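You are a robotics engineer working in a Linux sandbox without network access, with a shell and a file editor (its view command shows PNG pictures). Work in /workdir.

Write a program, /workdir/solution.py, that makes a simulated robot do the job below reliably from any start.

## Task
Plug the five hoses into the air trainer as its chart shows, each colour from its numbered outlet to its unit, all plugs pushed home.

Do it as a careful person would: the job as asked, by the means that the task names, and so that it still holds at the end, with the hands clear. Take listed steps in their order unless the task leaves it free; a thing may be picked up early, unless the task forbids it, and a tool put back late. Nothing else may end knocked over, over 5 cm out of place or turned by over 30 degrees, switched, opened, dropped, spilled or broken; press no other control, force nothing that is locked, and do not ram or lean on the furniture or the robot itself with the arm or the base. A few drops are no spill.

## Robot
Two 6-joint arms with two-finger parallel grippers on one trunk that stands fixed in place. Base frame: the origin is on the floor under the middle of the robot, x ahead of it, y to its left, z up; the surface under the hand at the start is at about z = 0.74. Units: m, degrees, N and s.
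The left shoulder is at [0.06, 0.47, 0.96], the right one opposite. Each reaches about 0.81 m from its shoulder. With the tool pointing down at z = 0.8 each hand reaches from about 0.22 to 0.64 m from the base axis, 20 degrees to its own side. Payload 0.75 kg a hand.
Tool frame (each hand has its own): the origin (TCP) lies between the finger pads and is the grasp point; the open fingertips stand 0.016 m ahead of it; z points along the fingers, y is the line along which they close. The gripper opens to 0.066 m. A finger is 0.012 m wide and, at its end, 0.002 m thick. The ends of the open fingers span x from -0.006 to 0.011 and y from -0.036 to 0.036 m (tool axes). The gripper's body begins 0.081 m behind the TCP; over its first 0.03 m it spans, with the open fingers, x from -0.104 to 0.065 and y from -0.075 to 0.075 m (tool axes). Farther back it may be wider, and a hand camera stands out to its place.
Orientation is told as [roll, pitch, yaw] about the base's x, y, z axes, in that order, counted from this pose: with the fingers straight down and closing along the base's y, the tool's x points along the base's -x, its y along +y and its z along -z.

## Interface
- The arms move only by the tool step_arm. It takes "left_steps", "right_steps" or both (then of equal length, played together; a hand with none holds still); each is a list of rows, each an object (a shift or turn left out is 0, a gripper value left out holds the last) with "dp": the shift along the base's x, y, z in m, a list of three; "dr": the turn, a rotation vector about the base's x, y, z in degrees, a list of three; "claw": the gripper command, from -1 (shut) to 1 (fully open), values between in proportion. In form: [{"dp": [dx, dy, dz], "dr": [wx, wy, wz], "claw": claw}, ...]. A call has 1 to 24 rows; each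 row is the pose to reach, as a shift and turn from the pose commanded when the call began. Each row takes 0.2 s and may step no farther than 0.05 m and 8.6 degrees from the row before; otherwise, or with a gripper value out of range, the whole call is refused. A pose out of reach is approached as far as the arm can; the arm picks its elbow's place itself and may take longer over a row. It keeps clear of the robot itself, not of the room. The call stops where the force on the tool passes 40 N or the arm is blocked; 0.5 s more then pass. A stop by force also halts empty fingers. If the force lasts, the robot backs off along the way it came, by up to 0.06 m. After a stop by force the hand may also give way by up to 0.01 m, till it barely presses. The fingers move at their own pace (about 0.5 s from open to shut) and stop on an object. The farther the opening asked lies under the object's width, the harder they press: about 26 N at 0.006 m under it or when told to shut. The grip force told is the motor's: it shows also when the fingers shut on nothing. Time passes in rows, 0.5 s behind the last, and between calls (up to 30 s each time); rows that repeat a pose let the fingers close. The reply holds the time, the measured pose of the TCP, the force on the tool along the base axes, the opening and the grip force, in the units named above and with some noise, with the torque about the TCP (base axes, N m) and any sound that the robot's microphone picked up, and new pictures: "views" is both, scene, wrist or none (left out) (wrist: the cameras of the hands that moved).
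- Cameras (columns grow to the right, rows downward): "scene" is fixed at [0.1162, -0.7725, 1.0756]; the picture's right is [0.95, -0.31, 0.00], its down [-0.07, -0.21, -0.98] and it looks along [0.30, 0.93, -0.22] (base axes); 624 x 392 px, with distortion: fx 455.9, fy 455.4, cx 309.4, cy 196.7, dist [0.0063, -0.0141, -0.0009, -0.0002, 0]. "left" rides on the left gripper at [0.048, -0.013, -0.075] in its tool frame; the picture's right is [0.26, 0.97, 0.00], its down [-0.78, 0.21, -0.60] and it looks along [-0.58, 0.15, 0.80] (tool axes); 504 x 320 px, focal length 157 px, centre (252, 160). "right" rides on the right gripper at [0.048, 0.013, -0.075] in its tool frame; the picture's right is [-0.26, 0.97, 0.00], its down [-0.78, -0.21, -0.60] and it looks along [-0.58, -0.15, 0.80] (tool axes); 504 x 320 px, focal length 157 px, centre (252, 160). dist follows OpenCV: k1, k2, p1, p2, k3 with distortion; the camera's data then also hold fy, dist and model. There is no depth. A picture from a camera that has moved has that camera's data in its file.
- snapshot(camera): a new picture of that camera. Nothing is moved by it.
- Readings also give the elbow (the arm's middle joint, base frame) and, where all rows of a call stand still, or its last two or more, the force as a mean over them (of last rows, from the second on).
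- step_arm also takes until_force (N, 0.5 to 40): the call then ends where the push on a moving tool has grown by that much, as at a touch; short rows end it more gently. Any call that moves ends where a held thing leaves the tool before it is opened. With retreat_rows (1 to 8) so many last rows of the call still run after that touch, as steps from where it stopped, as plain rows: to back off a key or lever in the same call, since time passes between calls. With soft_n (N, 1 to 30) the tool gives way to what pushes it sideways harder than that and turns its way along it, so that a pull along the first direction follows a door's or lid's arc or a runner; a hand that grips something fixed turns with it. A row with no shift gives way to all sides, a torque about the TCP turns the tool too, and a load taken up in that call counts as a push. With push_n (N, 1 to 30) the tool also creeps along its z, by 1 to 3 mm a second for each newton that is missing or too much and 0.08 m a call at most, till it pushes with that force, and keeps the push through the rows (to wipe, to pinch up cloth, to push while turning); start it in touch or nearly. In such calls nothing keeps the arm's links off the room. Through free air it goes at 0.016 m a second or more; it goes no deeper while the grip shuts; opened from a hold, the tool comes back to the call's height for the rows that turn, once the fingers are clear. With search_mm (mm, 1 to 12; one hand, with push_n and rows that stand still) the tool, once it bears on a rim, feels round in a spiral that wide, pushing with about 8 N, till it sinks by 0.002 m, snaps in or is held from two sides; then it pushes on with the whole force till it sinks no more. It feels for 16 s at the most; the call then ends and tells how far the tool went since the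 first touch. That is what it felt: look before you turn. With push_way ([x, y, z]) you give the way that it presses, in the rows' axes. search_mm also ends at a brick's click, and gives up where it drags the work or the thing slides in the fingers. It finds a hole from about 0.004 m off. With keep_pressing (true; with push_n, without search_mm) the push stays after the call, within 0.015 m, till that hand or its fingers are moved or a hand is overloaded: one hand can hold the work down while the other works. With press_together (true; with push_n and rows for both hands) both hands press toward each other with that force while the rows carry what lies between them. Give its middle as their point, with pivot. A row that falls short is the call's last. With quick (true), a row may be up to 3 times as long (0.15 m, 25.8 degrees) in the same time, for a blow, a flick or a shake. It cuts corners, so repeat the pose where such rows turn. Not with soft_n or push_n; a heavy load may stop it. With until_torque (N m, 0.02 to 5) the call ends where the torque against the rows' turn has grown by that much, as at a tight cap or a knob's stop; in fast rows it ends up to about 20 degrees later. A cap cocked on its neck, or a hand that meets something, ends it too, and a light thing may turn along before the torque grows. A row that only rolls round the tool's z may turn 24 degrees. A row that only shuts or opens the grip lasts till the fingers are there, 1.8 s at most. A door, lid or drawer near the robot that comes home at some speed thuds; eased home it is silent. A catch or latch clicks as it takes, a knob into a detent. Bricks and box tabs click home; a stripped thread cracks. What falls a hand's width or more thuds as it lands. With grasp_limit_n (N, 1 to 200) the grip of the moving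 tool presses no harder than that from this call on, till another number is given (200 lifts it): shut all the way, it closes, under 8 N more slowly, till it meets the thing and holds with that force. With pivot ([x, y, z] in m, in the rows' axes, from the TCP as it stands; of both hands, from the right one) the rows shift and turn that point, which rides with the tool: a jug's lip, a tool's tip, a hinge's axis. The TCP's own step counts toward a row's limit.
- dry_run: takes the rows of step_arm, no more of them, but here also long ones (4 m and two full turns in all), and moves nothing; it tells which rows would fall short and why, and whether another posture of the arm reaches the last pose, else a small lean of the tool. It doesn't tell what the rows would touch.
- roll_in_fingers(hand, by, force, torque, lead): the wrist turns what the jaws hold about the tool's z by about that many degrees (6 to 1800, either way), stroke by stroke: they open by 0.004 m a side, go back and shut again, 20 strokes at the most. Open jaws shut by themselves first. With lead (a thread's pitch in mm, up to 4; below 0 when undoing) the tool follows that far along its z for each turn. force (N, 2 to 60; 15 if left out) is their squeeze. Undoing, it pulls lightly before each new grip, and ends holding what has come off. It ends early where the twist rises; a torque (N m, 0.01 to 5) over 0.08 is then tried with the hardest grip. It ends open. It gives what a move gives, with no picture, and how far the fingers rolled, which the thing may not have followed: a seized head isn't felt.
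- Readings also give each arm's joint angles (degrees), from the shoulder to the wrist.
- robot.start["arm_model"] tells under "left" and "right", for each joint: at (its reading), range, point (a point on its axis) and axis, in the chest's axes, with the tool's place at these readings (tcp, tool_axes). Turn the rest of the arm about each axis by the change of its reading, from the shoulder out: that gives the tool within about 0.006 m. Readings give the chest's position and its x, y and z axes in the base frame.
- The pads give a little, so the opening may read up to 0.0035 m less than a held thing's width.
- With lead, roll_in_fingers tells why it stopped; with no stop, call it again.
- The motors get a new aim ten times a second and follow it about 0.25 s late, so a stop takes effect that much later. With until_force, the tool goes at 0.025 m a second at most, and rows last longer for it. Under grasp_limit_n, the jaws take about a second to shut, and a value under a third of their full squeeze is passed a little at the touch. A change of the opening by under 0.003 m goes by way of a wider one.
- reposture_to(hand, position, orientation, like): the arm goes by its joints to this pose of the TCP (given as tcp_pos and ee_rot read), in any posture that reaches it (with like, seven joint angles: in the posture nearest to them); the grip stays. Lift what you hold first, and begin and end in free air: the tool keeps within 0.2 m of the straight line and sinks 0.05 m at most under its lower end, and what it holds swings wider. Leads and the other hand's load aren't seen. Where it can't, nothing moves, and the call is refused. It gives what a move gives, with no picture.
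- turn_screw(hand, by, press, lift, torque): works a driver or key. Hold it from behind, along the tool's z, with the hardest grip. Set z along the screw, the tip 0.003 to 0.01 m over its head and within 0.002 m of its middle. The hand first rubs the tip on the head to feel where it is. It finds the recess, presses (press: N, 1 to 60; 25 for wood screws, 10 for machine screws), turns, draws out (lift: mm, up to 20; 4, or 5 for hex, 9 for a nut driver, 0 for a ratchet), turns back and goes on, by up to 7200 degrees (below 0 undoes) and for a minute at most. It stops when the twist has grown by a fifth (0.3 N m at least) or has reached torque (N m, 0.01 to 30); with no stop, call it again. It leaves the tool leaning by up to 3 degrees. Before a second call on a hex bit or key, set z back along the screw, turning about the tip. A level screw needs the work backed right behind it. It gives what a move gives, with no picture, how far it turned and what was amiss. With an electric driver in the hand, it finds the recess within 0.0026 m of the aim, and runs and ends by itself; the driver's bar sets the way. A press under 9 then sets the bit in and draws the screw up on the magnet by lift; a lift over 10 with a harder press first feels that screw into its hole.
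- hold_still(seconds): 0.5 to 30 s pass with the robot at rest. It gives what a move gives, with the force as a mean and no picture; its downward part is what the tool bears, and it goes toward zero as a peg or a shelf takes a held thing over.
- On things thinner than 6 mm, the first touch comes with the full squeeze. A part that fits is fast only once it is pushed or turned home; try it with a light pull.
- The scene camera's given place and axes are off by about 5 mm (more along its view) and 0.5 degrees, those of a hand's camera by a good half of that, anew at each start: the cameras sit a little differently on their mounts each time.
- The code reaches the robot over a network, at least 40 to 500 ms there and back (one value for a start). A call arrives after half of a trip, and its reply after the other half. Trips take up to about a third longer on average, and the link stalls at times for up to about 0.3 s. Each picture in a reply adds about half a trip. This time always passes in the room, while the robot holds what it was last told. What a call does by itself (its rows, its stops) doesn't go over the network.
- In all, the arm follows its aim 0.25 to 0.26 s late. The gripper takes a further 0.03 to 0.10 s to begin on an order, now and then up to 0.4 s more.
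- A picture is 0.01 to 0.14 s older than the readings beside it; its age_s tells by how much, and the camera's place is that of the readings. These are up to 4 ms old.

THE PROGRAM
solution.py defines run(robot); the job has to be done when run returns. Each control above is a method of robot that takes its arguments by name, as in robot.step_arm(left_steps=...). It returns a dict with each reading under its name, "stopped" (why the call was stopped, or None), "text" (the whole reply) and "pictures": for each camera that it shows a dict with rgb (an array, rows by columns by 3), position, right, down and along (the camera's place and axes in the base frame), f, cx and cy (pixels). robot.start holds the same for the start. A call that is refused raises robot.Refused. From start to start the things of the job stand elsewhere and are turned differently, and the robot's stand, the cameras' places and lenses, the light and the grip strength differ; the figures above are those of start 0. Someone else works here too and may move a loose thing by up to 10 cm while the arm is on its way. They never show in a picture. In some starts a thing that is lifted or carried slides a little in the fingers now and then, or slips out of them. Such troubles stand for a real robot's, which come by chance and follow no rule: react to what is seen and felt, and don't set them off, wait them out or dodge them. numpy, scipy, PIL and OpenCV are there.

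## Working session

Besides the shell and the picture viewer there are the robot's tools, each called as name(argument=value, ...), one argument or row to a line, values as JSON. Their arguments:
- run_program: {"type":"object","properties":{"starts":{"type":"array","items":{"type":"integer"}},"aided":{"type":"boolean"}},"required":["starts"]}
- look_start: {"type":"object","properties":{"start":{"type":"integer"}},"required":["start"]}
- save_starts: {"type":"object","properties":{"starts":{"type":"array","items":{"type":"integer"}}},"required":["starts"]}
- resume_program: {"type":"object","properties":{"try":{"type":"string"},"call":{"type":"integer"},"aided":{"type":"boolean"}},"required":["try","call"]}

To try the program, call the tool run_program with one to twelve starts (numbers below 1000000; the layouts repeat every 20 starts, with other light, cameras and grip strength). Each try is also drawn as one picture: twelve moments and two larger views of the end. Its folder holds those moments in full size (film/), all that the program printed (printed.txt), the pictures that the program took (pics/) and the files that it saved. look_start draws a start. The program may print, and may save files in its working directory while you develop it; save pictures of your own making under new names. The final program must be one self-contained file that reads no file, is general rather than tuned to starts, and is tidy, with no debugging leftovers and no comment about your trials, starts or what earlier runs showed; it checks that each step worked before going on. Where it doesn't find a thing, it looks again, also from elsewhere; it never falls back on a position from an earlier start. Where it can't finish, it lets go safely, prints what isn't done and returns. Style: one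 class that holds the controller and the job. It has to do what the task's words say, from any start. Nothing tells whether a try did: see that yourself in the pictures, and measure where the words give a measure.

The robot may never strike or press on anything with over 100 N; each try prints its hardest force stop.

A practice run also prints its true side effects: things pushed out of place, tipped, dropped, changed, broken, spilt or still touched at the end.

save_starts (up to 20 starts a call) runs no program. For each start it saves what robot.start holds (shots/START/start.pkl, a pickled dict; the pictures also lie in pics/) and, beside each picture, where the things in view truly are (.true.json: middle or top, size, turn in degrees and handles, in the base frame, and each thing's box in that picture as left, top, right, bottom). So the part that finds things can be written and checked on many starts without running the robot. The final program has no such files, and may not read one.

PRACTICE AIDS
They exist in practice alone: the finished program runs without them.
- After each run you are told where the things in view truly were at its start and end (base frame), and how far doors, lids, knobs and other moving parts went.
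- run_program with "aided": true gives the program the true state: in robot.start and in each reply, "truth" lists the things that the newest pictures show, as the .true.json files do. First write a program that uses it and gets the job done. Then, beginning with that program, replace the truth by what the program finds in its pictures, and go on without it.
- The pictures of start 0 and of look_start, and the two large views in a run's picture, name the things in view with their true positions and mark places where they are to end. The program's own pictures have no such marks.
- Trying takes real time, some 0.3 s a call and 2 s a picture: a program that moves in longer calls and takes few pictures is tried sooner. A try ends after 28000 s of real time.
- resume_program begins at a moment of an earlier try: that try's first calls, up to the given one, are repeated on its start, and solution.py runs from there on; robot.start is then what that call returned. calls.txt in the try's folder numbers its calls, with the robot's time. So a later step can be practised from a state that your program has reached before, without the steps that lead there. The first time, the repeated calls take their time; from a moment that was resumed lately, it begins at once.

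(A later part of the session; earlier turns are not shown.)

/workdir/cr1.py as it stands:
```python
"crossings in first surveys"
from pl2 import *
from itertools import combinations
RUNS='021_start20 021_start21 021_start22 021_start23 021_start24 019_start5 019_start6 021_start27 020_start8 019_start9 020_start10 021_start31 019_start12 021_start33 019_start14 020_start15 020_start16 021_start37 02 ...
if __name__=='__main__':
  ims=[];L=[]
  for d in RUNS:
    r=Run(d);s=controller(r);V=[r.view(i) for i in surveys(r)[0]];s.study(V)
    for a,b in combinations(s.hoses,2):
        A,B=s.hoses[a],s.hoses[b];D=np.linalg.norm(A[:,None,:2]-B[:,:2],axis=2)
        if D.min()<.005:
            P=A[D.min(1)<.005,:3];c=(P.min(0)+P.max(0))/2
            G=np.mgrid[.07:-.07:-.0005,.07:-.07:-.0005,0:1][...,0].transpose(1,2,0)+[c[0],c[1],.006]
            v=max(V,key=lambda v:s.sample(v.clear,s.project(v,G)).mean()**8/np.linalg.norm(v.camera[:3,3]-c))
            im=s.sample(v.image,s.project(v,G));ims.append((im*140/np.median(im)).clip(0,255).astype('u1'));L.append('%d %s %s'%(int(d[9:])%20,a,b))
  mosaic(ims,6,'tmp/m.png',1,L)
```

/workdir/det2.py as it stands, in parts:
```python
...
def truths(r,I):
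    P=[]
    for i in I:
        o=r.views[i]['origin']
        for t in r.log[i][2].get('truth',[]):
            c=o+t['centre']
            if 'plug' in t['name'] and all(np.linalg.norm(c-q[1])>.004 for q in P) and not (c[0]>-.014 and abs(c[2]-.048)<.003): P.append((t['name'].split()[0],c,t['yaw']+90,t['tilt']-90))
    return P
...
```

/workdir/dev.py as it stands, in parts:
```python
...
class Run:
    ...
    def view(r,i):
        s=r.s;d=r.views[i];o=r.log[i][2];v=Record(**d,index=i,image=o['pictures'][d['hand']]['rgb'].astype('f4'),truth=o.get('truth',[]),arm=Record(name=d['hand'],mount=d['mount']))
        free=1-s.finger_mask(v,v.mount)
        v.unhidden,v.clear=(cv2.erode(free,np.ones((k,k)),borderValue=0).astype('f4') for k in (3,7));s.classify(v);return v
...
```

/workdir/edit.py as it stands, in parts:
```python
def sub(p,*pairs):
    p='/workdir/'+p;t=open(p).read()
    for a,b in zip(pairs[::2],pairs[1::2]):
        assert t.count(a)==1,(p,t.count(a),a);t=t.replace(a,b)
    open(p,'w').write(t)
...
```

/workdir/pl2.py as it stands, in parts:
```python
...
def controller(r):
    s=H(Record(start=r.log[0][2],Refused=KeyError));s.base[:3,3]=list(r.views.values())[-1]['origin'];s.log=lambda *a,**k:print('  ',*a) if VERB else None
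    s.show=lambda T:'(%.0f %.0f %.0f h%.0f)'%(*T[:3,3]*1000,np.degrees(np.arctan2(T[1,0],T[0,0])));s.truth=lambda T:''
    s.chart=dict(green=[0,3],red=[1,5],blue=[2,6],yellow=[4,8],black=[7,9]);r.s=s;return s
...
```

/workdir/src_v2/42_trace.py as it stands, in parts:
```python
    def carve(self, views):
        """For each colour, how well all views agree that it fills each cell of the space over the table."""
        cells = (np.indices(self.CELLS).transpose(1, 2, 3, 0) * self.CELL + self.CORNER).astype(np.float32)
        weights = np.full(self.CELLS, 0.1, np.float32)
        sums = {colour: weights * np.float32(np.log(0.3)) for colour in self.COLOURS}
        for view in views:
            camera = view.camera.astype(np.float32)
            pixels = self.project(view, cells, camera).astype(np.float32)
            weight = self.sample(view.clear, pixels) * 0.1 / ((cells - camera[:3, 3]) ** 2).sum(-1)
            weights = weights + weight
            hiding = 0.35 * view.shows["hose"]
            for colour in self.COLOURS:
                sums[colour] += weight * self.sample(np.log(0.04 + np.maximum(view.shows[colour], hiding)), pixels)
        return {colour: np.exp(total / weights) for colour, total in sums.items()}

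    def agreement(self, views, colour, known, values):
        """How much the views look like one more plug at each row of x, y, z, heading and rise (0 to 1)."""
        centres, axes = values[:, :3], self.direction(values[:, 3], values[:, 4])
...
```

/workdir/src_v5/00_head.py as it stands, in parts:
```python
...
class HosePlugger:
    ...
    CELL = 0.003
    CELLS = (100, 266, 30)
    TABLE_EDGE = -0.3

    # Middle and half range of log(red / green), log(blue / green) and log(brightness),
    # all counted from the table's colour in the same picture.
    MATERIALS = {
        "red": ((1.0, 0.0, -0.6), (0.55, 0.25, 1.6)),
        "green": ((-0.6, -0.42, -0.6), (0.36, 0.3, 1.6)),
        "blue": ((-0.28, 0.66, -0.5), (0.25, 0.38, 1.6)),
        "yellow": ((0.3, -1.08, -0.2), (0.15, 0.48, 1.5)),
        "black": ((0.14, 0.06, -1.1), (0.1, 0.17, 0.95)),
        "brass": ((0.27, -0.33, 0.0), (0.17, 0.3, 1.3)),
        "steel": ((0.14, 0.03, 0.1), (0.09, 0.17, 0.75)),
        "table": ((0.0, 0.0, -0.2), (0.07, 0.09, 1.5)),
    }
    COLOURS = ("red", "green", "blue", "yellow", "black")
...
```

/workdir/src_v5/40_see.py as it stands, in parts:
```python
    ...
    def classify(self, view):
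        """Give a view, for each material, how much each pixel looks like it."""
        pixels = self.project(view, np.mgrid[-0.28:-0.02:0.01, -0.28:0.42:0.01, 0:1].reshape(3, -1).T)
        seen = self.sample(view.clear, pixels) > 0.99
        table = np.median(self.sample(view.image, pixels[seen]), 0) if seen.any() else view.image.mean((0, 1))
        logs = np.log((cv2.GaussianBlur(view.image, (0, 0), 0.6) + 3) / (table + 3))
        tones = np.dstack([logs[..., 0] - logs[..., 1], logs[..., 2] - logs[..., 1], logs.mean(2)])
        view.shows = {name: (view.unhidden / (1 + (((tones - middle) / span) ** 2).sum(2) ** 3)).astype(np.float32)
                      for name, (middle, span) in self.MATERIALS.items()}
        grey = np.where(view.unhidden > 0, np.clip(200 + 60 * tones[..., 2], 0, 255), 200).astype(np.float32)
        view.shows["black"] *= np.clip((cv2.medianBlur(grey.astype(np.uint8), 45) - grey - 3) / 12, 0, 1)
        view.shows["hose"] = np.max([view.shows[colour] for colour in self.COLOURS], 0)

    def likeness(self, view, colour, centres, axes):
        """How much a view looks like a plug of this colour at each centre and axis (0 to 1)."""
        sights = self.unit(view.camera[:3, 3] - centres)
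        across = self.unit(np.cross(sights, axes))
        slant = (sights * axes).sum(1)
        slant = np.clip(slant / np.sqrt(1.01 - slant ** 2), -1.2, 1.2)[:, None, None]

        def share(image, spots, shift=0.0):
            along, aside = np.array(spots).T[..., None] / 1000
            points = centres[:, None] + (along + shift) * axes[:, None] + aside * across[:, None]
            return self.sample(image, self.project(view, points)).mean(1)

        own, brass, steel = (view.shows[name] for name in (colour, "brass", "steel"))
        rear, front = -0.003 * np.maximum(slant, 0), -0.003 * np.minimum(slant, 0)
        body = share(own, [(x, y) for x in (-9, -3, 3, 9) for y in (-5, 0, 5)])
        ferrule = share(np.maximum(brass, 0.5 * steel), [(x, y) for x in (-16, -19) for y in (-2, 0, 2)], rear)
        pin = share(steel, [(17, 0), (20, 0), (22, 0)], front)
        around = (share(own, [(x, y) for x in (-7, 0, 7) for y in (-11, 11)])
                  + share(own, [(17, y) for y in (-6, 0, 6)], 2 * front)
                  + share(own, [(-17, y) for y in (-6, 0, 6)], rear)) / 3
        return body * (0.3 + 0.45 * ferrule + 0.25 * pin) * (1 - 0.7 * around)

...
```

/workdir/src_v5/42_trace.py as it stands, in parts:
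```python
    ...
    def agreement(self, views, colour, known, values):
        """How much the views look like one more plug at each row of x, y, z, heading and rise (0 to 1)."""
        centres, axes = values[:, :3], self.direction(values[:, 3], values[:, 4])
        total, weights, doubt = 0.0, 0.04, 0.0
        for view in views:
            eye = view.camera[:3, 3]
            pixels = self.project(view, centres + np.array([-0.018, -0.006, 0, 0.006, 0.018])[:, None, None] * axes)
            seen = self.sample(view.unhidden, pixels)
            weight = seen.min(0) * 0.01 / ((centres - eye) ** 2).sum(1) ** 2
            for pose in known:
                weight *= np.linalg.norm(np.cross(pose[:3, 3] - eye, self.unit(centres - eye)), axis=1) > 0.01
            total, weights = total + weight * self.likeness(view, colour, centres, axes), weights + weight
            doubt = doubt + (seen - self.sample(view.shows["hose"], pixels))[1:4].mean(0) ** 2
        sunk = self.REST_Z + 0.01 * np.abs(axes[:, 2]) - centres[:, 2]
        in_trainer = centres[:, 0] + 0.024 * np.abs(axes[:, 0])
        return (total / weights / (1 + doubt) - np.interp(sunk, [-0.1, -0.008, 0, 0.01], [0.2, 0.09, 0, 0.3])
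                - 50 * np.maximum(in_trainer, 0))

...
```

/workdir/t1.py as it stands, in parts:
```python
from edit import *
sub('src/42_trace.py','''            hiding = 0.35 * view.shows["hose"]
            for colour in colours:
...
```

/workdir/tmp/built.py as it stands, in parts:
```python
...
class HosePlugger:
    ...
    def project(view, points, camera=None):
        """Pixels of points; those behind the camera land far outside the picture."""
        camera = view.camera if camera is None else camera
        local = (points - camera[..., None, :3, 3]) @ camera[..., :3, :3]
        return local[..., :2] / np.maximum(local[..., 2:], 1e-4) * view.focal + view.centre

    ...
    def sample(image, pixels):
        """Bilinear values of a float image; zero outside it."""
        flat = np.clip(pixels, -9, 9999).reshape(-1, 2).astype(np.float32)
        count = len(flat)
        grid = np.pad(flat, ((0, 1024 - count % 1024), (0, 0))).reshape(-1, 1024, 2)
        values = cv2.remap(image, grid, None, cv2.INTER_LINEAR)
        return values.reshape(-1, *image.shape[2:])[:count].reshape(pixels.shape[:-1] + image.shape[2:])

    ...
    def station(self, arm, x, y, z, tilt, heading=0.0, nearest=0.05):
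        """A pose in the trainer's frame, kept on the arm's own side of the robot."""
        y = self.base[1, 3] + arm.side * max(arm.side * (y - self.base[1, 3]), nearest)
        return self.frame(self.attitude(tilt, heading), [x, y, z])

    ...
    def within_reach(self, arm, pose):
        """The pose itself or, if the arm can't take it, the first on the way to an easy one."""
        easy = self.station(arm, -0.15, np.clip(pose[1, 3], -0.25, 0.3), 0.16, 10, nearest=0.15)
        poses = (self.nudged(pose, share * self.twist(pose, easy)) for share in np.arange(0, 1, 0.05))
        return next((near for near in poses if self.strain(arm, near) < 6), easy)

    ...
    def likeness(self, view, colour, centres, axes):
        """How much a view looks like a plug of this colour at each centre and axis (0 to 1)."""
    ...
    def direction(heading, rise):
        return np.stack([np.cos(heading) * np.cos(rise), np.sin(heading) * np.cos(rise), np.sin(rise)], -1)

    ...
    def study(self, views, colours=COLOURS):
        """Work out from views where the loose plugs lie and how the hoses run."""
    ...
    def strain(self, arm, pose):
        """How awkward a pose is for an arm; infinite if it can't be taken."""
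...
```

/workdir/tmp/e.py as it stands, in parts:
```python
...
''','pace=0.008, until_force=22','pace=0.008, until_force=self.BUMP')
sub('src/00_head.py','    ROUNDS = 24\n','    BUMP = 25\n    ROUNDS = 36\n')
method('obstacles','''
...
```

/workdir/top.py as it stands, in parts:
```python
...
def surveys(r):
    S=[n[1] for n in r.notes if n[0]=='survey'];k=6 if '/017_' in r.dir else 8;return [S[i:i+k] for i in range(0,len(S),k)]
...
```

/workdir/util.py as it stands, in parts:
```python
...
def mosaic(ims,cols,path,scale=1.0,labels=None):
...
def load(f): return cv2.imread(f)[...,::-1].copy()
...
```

```bash
cd /workdir && cat > db.py <<'E'
"db.py out part [cases.pkl]: detection benchmark (part 0/1); without cases it scans all surveys"
from pl2 import *
part=int(sys.argv[2]);runs=sorted(os.path.basename(os.path.dirname(p)) for p in glob.glob('runs/0*/log.pkl') if p>'runs/019');C=len(sys.argv)>3 and pickle.load(open(sys.argv[3],'rb'));out=[]
for n in runs[part::2]:
    if C and not any(c[0]==n for c in C): continue
    r=Run(n);s=controller(r);seen=set()
    for I in surveys(r):
        pl=r.views[I[0]]['plugged'];T=truths(r,I);cols=[]
        for c in s.COLOURS:
            P=[t[1] for t in T if t[0]==c];key=(c,len(pl)//2,*np.sort(np.ravel(P)*100).round())
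            if (C and (n,I[0],c) in C) or (not C and P and key not in seen and not all(k in pl for k in s.chart[c])): cols.append(c);seen.add(key)
        if not cols: continue
        s.plugged=pl;s.plugs=[];s.study([r.view(i) for i in I],cols)
        for c in cols: out.append((n,I[0],c,[t[1:] for t in T if t[0]==c],[(p.pose,p.score) for p in s.plugs if p.colour==c]))
    del r
pickle.dump(out,open('tmp/%s%d.pkl'%(sys.argv[1],part),'wb'))
E
cat > dbs.py <<'E'
import pickle,sys,numpy as np
D=sum((pickle.load(open('tmp/%s%d.pkl'%(sys.argv[1],i),'rb')) for i in (0,1)),[]);hard=set();S=[];out=[]
for n,i,c,T,P in D:
    for t in T:
        d,sc,ang=min([(np.linalg.norm(p[:3,3]+.002*p[:3,0]-t[0]),sc,np.degrees(np.arctan2(p[1,0],p[0,0]))-t[1]) for p,sc in P],default=(1,0,0));ang=abs((ang+90)%180-90)
        ok=d<.008 and sc>0 and ang<25;S.append((ok,sc*ok,min(d,.008)*1000))
        if not ok or sc<.55: hard.add((n,i,c))
        if not ok: out.append('%s:%d %s %s s%.2f d%.0f a%.0f'%(n[1:3]+'_'+n[9:],i,c,(t[0]*1000).round().astype(int),sc,d*1000,ang))
S=np.array(S);print(len(S),'missed',(S[:,0]==0).sum(),'score<.4',(S[:,1]<.4).sum(),'mean',S.mean(0).round(3),'hard',len(hard))
if len(sys.argv)>2: print('; '.join(out))
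if len(sys.argv)>3: pickle.dump(hard,open(sys.argv[3],'wb'))
E
cat > db.sh <<'E'
python db.py $1 0 $2 & sleep 3; python db.py $1 1 $2; wait
E
time sh db.sh all; python dbs.py all v tmp/hard.pkl
```

```text
Still running in the background as job /tmp/bash_jobs.1000/dde64bbd8e46 (pid 20997).
```

```bash
cd /workdir && cat > cr2.py <<'E'
from cr1 import *
def cross(A,B):
    a,b=np.diff(A[:,:3],axis=0)[:,None],np.diff(B[:,:3],axis=0);w=B[:-1,:3]-A[:-1,None,:3];t=np.cross(a,b)[...,2]+1e-15
    u,v=np.cross(w,b)[...,2]/t,np.cross(w,a)[...,2]/t
    for i,j in np.argwhere((u>=0)&(u<1)&(v>=0)&(v<1)): yield i,A[i]+u[i,j]*(A[i+1]-A[i]),B[j]+v[i,j]*(B[j+1]-B[j])
for d in '021_start20 021_start21 020_start1 021_start22 019_start2 021_start23 021_start24 020_start4 019_start6 020_start8 020_start10 021_start33 019_start13 019_start14 020_start15 021_start37 020_start17'.split():
    r=Run(d);s=controller(r);V=[r.view(i) for i in surveys(r)[0]];s.study(V);out=[]
    for a,b in combinations(s.hoses,2):
        for i,p,q in cross(s.hoses[a],s.hoses[b]):
            P=np.array([[*p[:2],max(p[2],q[2],.0095)]]);w=[s.sample(v.clear,s.project(v,P))[0]/np.linalg.norm(v.camera[:3,3]-P)**2 for v in V]
            e=np.average([s.sample(v.shows[a]-v.shows[b],s.project(v,P))[0] for v in V],weights=w)
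            out.append('%s/%s dz%.0f ds%.2f e%.2f'%(a[:3],b[:3],(p-q)[2]*1000,(p-q)[3],e))
    print(int(d[9:])%20,'; '.join(out),flush=True)
E
echo
```

```text
(no output)
```

```bash
cd /workdir && cat /tmp/bash_jobs.1000/dde64bbd8e46/std*; python cr2.py
```

```text
real	10m28.751s
user	20m2.268s
sys	0m7.191s
1138 missed 46 score<.4 75 mean [0.96  0.716 2.175] hard 128
19_12:229 yellow [-105  -30    8] s0.00 d20 a24; 19_7:433 green [-130   89    7] s0.44 d23 a17; 19_7:484 green [-130   87    8] s0.62 d25 a16; 20_1:506 yellow [-245   -9   12] s0.83 d3 a35; 20_18:527 red [-126  -31    8] s0.00 d10 a3; 20_4:338 blue [-65 -26  11] s0.00 d10 a3; 20_4:378 blue [-14 -37  48] s0.00 d63 a39; 20_4:378 blue [-71 -27  10] s0.00 d11 a5; 20_4:415 blue [-157   45    8] s0.81 d122 a54; 20_4:486 blue [-156   45    8] s0.81 d122 a52; 20_4:579 blue [-156   42   10] s0.80 d125 a51; 20_4:627 red [-60  87   8] s0.00 d12 a18; 20_4:627 blue [-157   45    8] s0.76 d128 a52; 20_4:739 blue [-193   29    8] s0.78 d124 a55; 21_20:669 red [-122  109    8] s0.00 d13 a11; 21_20:707 red [-134  112    8] s0.00 d15 a17; 21_22:262 yellow [-101  -22    7] s0.00 d14 a17; 21_22:491 green [-71 152   8] s0.69 d207 a19; 21_22:567 green [-77 154   8] s0.77 d203 a12; 21_22:620 green [-77 154   8] s0.73 d203 a11; 21_22:659 green [-69  93   8] s0.73 d191 a4; 21_22:693 green [-272   92   10] s0.48 d10 a22; 21_22:729 green [-134   73   23] s0.00 d1000 a0; 21_22:729 green [-307  182    7] s0.00 d1000 a0; 21_24:537 blue [-66  11  10] s0.00 d16 a23; 21_24:583 blue [-68  -8  14] s0.00 d18 a37; 21_37:223 blue [-62   1  14] s0.00 d11 a12; 19_2:147 yellow [-101  -22    7] s0.00 d14 a15; 19_2:262 yellow [-101  -22    7] s0.00 d16 a19; 19_2:322 green [-92  98  11] s0.53 d1 a48; 19_2:354 green [-83  98  10] s0.00 d23 a44;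 19_2:422 green [-77 105   8] s0.00 d325 a41; 19_2:422 yellow [-110  -33    8] s0.00 d15 a16; 19_6:243 yellow [-113  -20    8] s0.78 d54 a1; 20_10:445 red [-165  255    8] s0.42 d22 a20; 20_17:281 black [ -63 -156    8] s0.00 d12 a17; 20_17:535 black [ -63 -156    8] s0.00 d11 a14; 20_17:596 black [ -61 -144    8] s0.00 d14 a18; 21_21:90 black [-57 -61  26] s0.00 d27 a22; 21_33:200 black [ -90 -133    8] s0.00 d214 a14; 21_33:444 blue [-261  -22 -206] s0.74 d255 a90; 21_33:444 blue [-143  -17   19] s0.74 d1 a63; 21_33:505 blue [-320  -35  -41] s0.00 d48 a80; 21_38:656 red [-25 -28   9] s0.00 d8 a5; 21_38:695 red [-81  40   8] s0.68 d57 a18; 21_38:968 red [-17   4  48] s0.50 d9 a10
0 gre/blu dz-5 ds-0.51 e-0.97; gre/blu dz-8 ds-0.41 e-0.91
1 gre/blu dz-1 ds-0.43 e-0.94; gre/blu dz-6 ds-0.37 e-0.81
1 gre/blu dz-1 ds-0.40 e-0.93; gre/blu dz-6 ds-0.47 e-0.95
2 gre/blu dz4 ds0.10 e0.68; gre/blu dz-3 ds-0.44 e-0.84; yel/bla dz2 ds-0.11 e-0.51; yel/bla dz2 ds-0.11 e-0.50
2 gre/blu dz-7 ds-0.43 e-0.94; gre/blu dz9 ds0.14 e0.71
3 gre/blu dz8 ds0.43 e0.85; gre/blu dz9 ds0.05 e0.44; gre/blu dz7 ds0.05 e0.43; gre/blu dz7 ds0.17 e0.63
4 blu/yel dz-5 ds-0.29 e-0.33; blu/yel dz3 ds0.08 e0.59
4 blu/yel dz-2 ds-0.32 e-0.41; blu/yel dz1 ds0.12 e0.67
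6 blu/yel dz-6 ds-0.35 e-0.29; blu/yel dz-3 ds-0.39 e-0.17
8 red/gre dz14 ds0.50 e0.89; red/gre dz5 ds0.51 e0.98; yel/bla dz-6 ds0.38 e0.55; yel/bla dz10 ds0.27 e0.25
10 blu/yel dz2 ds0.27 e0.71; blu/yel dz-3 ds-0.26 e-0.32
13 blu/yel dz3 ds0.12 e0.55; blu/yel dz-0 ds-0.37 e-0.41; yel/bla dz2 ds0.06 e-0.39; yel/bla dz4 ds0.37 e0.74
13 blu/yel dz6 ds0.09 e0.48; blu/yel dz-12 ds-0.40 e-0.36; yel/bla dz3 ds0.40 e0.94; yel/bla dz-2 ds0.08 e-0.41
14 gre/blu dz-7 ds-0.43 e-0.86; gre/blu dz4 ds0.12 e0.57
15 blu/yel dz5 ds0.13 e0.51; blu/yel dz6 ds0.13 e0.59
17 gre/blu dz7 ds0.16 e0.93; gre/blu dz-3 ds-0.33 e-0.86
17 gre/blu dz5 ds0.13 e0.84; gre/blu dz-4 ds-0.39 e-0.86
```

```bash
cd /workdir && cat > lk.py <<'E'
"lk.py run:call:colour:x:y ... likeness per view at the true pose + crops"
from pl2 import *
ims=[];L=[]
for a in sys.argv[1:]:
    n,k,c,x,y=a.split(':');r=Run(n);s=controller(r);I=[i for i in surveys(r) if i[0]<=int(k)][-1];t=min((t for t in truths(r,I) if t[0]==c),key=lambda t:np.linalg.norm(t[1][:2]*1000-[int(x),int(y)]))
    V=[r.view(i) for i in I];ax=s.direction(np.radians(t[2]),0.);ax=max((ax,-ax),key=lambda ax:sum(s.likeness(v,c,t[1][None]-.002*ax,ax[None]) for v in V));C=t[1]-.002*ax
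    for v in V:
        p=s.project(v,C[None])[0];l=s.likeness(v,c,C[None],ax[None])[0]
        f=lambda im:cv2.resize(cv2.getRectSubPix(im,(44,44),tuple(np.clip(p,0,500))),None,fx=4,fy=4,interpolation=cv2.INTER_NEAREST)[::-1,::-1].astype('u1')
        ims.append(np.vstack([f(v.image),f(255*np.dstack([v.shows['brass'],v.shows[c],v.shows['steel']]))]));L.append('%.2f d%.0f'%(l,1000*np.linalg.norm(v.camera[:3,3]-C)))
    s.plugged=V[0].plugged;s.log=lambda *a,**k:print(*a);s.study(V,[c]);print([(s.show(p.pose),round(p.score,2)) for p in s.plugs])
mosaic(ims,8,'tmp/m.png',1,L)
E
python lk.py 021_start22:491:green:-71:152 021_start22:729:green:-134:73 021_start20:612:red:-141:109 021_start22:262:yellow:-101:-22
```

```text
  doubt green (-74 150 11 h86) 0.40 fit 0.27 free 0.27 [-0.2893  0.3532  0.0086  0.3   ]
[('(-235 27 9 h-82)', np.float64(0.7)), ('(-74 150 11 h86)', np.float64(0.4))]
[]
  doubt red (-143 108 8 h56) 0.34 fit 0.63 free 0.65 [-0.1568  0.0788  0.004   0.5194]
[('(-143 108 8 h56)', np.float64(0.34))]
  doubt yellow (-105 -24 7 h19) 0.21 fit 0.39 free 0.39 [-0.1389 -0.0331  0.0049  0.4036]
[('(-90 -76 12 h17)', np.float64(0.47)), ('(-122 -19 5 h38)', 0.0)]
```

View /workdir/tmp/m.png

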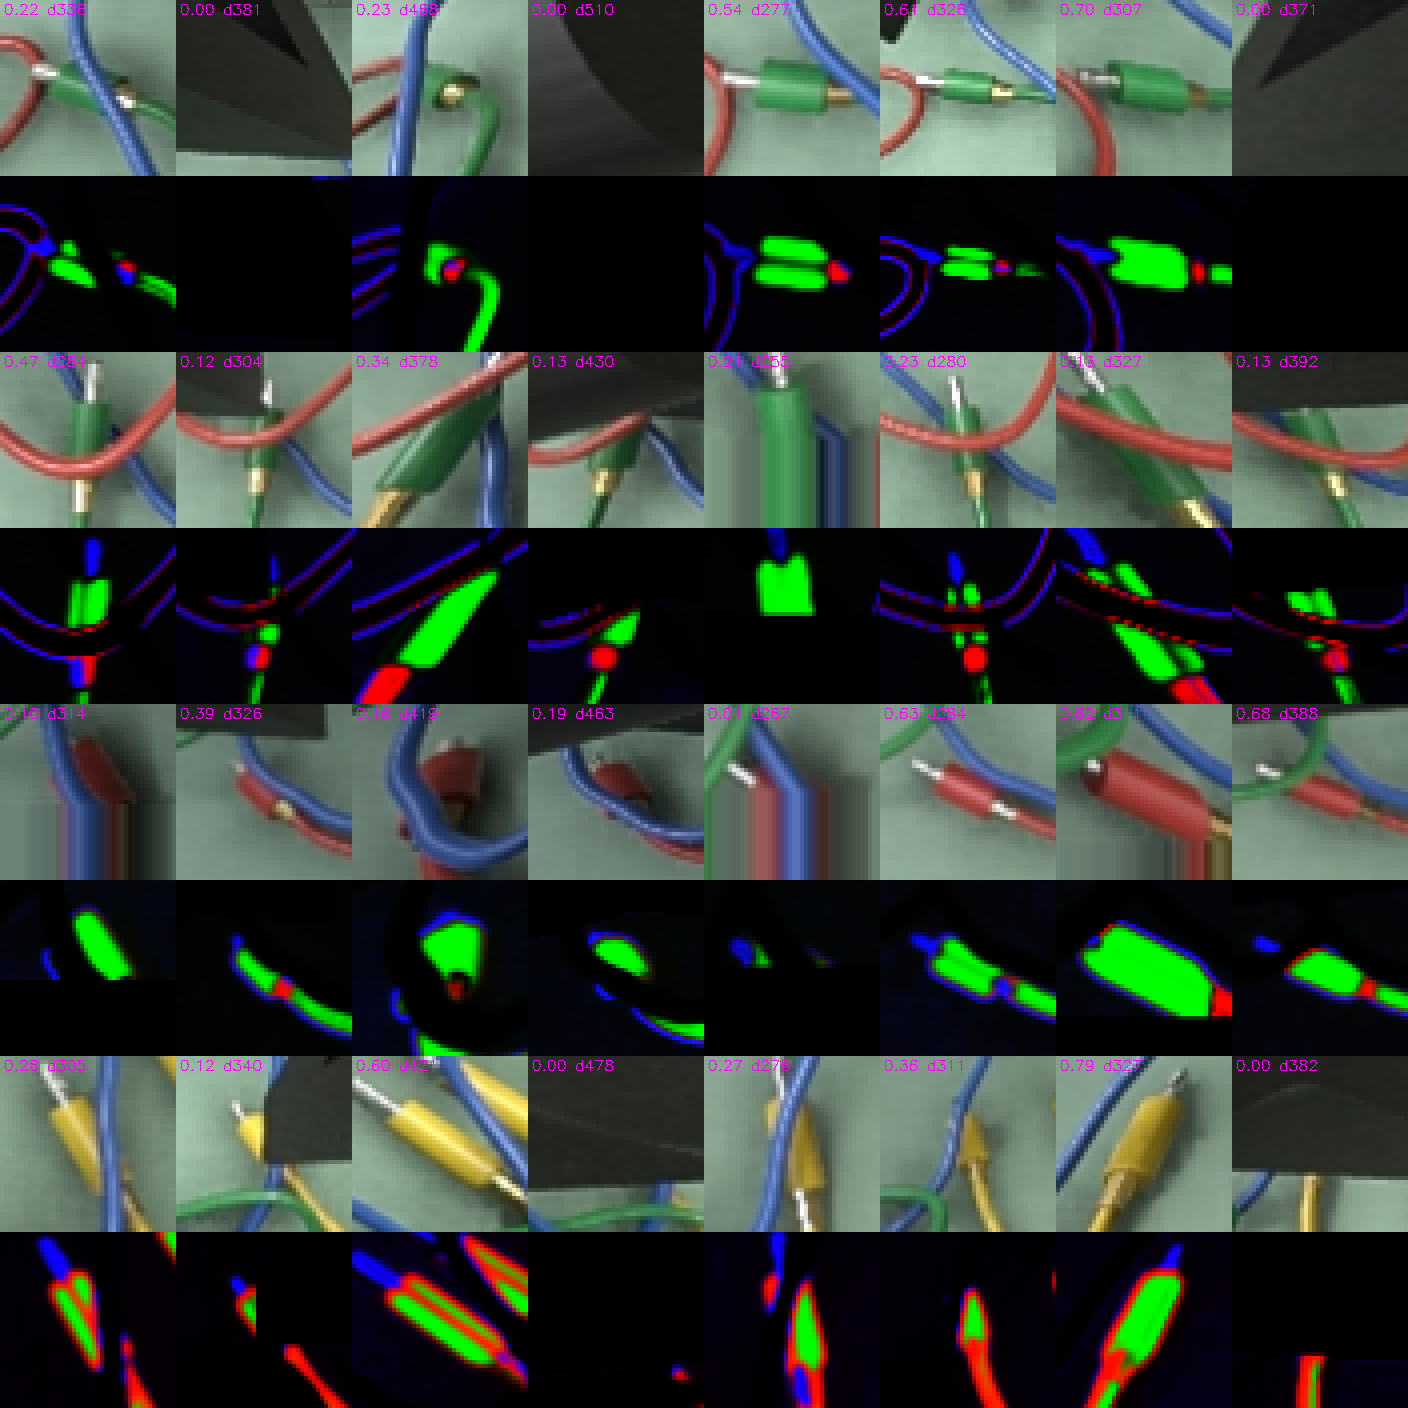

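```bash
cd /workdir && python - <<'E'
from edit import *
sub('src/00_head.py','"green": ((-0.6, -0.42, -0.6), (0.36, 0.3, 1.6))','"green": ((-0.55, -0.38, -0.5), (0.45, 0.36, 1.7))')
sub('src/40_see.py','''        view.shows["hose"] = np.max([view.shows[colour] for colour in self.COLOURS], 0)
''','''        for colour in self.COLOURS:
            view.shows[colour] = cv2.morphologyEx(view.shows[colour], cv2.MORPH_CLOSE, None)
        view.shows["hose"] = np.max([view.shows[colour] for colour in self.COLOURS], 0)
        view.covers = {colour: cv2.dilate(view.shows["hose"] - view.shows[colour], None) * (1 - view.shows[colour])
                       for colour in self.COLOURS}
''','''        body = share(own, [(x, y) for x in (-9, -3, 3, 9) for y in (-5, 0, 5)])
        ferrule = share(np.maximum(brass, 0.5 * steel), [(x, y) for x in (-16, -19) for y in (-2, 0, 2)], rear)
        pin = share(steel, [(17, 0), (20, 0), (22, 0)], front)
''','''        spots = [(x, y) for x in (-9, -3, 3, 9) for y in (-5, 0, 5)]
        body = share(own, spots) / np.maximum(1 - 0.8 * share(cover, spots), 0.5)
        ferrule = share(np.maximum(brass, 0.5 * np.maximum(steel, cover)),
                        [(x, y) for x in (-16, -19) for y in (-2, 0, 2)], rear)
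        pin = share(np.maximum(steel, 0.5 * cover), [(17, 0), (20, 0), (22, 0)], front)
''','''        rear, front =''','''        cover = view.covers[colour]
        rear, front =''')
sub('src/42_trace.py','''            doubt = doubt + (seen - self.sample(view.shows["hose"], pixels))[1:4].mean(0) ** 2
''','''            doubt = doubt + (seen - self.sample(view.shows[colour] + view.covers[colour], pixels))[1:4].mean(0) ** 2
''')
import pickle
H=pickle.load(open('tmp/hard.pkl','rb'))
for i in (0,1): pickle.dump([d for d in pickle.load(open('tmp/all%d.pkl'%i,'rb')) if d[:3] in H],open('tmp/old%d.pkl'%i,'wb'))
E
python dbs.py old; time sh db.sh n1 tmp/hard.pkl; python dbs.py n1 v
```

```text
202 missed 46 score<.4 75 mean [0.772 0.415 3.593] hard 128
202 missed 23 score<.4 38 mean [0.886 0.57  2.251] hard 60
19_12:229 yellow [-105  -30    8] s0.00 d20 a24; 20_1:506 yellow [-245   -9   12] s0.84 d3 a35; 20_18:527 red [-126  -31    8] s0.00 d12 a6; 20_4:378 blue [-14 -37  48] s0.37 d69 a45; 20_4:415 blue [-157   45    8] s0.82 d122 a54; 20_4:486 blue [-156   45    8] s0.83 d122 a51; 20_4:579 blue [-156   42   10] s0.81 d125 a51; 20_4:627 blue [-95 -66   9] s0.77 d127 a51; 20_4:739 blue [-193   29    8] s0.84 d124 a55; 21_22:693 green [-272   92   10] s0.49 d9 a19; 21_22:729 green [-307  182    7] s0.00 d37 a15; 21_24:537 blue [-66  11  10] s0.00 d13 a19; 19_2:322 green [-92  98  11] s0.74 d1 a48; 19_2:354 green [-83  98  10] s0.48 d1 a26; 19_2:422 green [-77 105   8] s0.00 d7 a7; 19_6:243 yellow [-113  -20    8] s0.79 d54 a2; 20_10:445 red [-165  255    8] s0.00 d13 a15; 21_33:444 blue [-261  -22 -206] s0.80 d254 a89; 21_33:444 blue [-143  -17   19] s0.80 d1 a62; 21_33:505 blue [-320  -35  -41] s0.00 d48 a80; 21_38:656 red [-25 -28   9] s0.00 d8 a5; 21_38:695 red [-81  40   8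] s0.68 d57 a18; 21_38:968 red [-17   4  48] s0.51 d9 a9
real	3m1.025s
user	5m4.306s
sys	0m3.416s
```

```bash
cd /workdir && cat > cov3.py <<'E'
from pl2 import *
r=Run(sys.argv[1]);s=controller(r);I=surveys(r)[0];V={r.views[i]['hand']:r.view(i) for i in I}
G=np.mgrid[-.02:-.33:-.04,.42:-.31:-.04,.01:1][...,0].transpose(1,2,0)
def cov(ST):
    n=0;st=[]
    for a in s.arms:
        a.mount=V[a.name].mount
        for x,y,z,t,h,near in ST:
            p=s.station(a,x,.04+y*a.side,z,t,h*a.side,near);st.append(s.strain(a,p));p=s.within_reach(a,p);v=V[a.name]
            n=n+(s.sample(v.clear,s.project(v,G,p@a.mount))>.9)*(np.linalg.norm(G-(p@a.mount)[:3,3],axis=2)<.5)
    print(np.round(st,1));print('\n'.join(''.join(map(str,row)) for row in n))
A=[(-.085,.06,.22,12,-20,.05),(-.21,.07,.2,14,-20,.05),(-.135,.27,.17,30,-20,.05),(-.15,.28,.23,-2,-20,.29)]
cov(A)
cov(A[:3]+[(-.15,.28,.23,-2,-65,.29)])
cov(A+[(-.2,.14,.17,0,-70,.05)])
cov(A+[(-.2,.16,.17,-5,-55,.05)])
E
python cov3.py 021_start23 > tmp/a.txt; python cov3.py 021_start37 > tmp/b.txt; paste tmp/a.txt tmp/b.txt
```

```text
[0.7 0.  0.  0.  0.  0.  0.  0. ]	[0. 0. 0. 0. 0. 0. 0. 0.]
4454434666655444544	3444543556665443454
4555445566655555544	4445555555655543454
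4554445556555545544	3445545555555544455
2234555557665554422	2223455566776554442
2333333444433333322	1223333334444333333
1233333344433333331	1123333333444333333
0001222223222111000	0000022223332222100
0000000000000000000	0000000000000000000
[0.7 0.  0.  0.  0.  0.  0.  0. ]	[0. 0. 0. 0. 0. 0. 0. 0.]
4454445787766444544	4444544667776554454
4555556688766655544	4445556666776654554
4555556678666655544	3445556666776655555
2234555567665554422	2223455566865554442
2333222222222233322	1223322222222222233
1233222222222233331	0123332222222222233
1112211111111122110	0011122112211111211
0111110000000111100	0001111100000001111
[0.7 0.  0.  0.  0.  0.  0.  0.  0.  0. ]	[0. 0. 0. 0. 0. 0. 0. 0. 0. 0.]
4565555778876565655	3555664668886564565
4566666688876677654	4556777677876665564
4565667778777767654	3456767777777766565
2235777779887776522	2224677788998776542
2334555666655555322	1224555556666555333
1234555566655544331	1123555555665444333
0001233323223221000	0000033333333332100
0000001110011100000	0000001110011100000
[0.7 0.  0.  0.  0.  0.  0.  0.  0.  0. ]	[0. 0. 0. 0. 0. 0. 0. 0. 0. 0.]
5565445888877654655	4555554778887653565
5666657788877766655	5556767777877754565
5665657778777767655	4556767777777766566
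3345677779887765533	3334567788998765553
2344444556644444432	1334444446555444443
1234444444434444431	1124444433445444433
0001333323223222000	0000133333333333100
0000011111011110000	0000011111011110000
```

```bash
cd /workdir; ls; wc -l src/*.py
```

```text
__pycache__
all.sh
ba.py
base.py
build.sh
calls.py
ch1.py
col.py
col2.py
col3.py
cov.py
cov2.py
cov3.py
cr1.py
cr2.py
db.py
db.sh
dbs.py
det1.py
det2.py
dev.py
devwrap.py
dv.sh
edit.py
err.py
exp1.py
exp2.py
fing.py
fing2.py
fr.py
fu.py
gs2.py
gstat.py
hold1.py
hold2.py
hold3.py
hold4.py
kin.py
lk.py
loc1.py
mkhold.py
o2.py
ord.sh
ortho.py
par.sh
pic.py
pics
pl1.py
pl2.py
pl3.py
pl4.py
push1.py
reach.py
runs
seat1.py
seat2.py
sfm.py
shots
showheld.py
sm.sh
solution.py
src
src_v1
src_v2
src_v3
src_v4
src_v5
st1.py
start0
stiff.py
stops.py
t1.py
t2.py
tg.py
tmp
top.py
tr1.py
tr2.py
twin.py
util.py
  102 src/00_head.py
  123 src/10_geom.py
  151 src/20_loc.py
   96 src/25_gp.py
  102 src/30_move.py
  118 src/35_start.py
   54 src/40_see.py
  120 src/42_trace.py
   52 src/45_plugfit.py
  305 src/50_plan.py
  380 src/60_job.py
 1603 total
```

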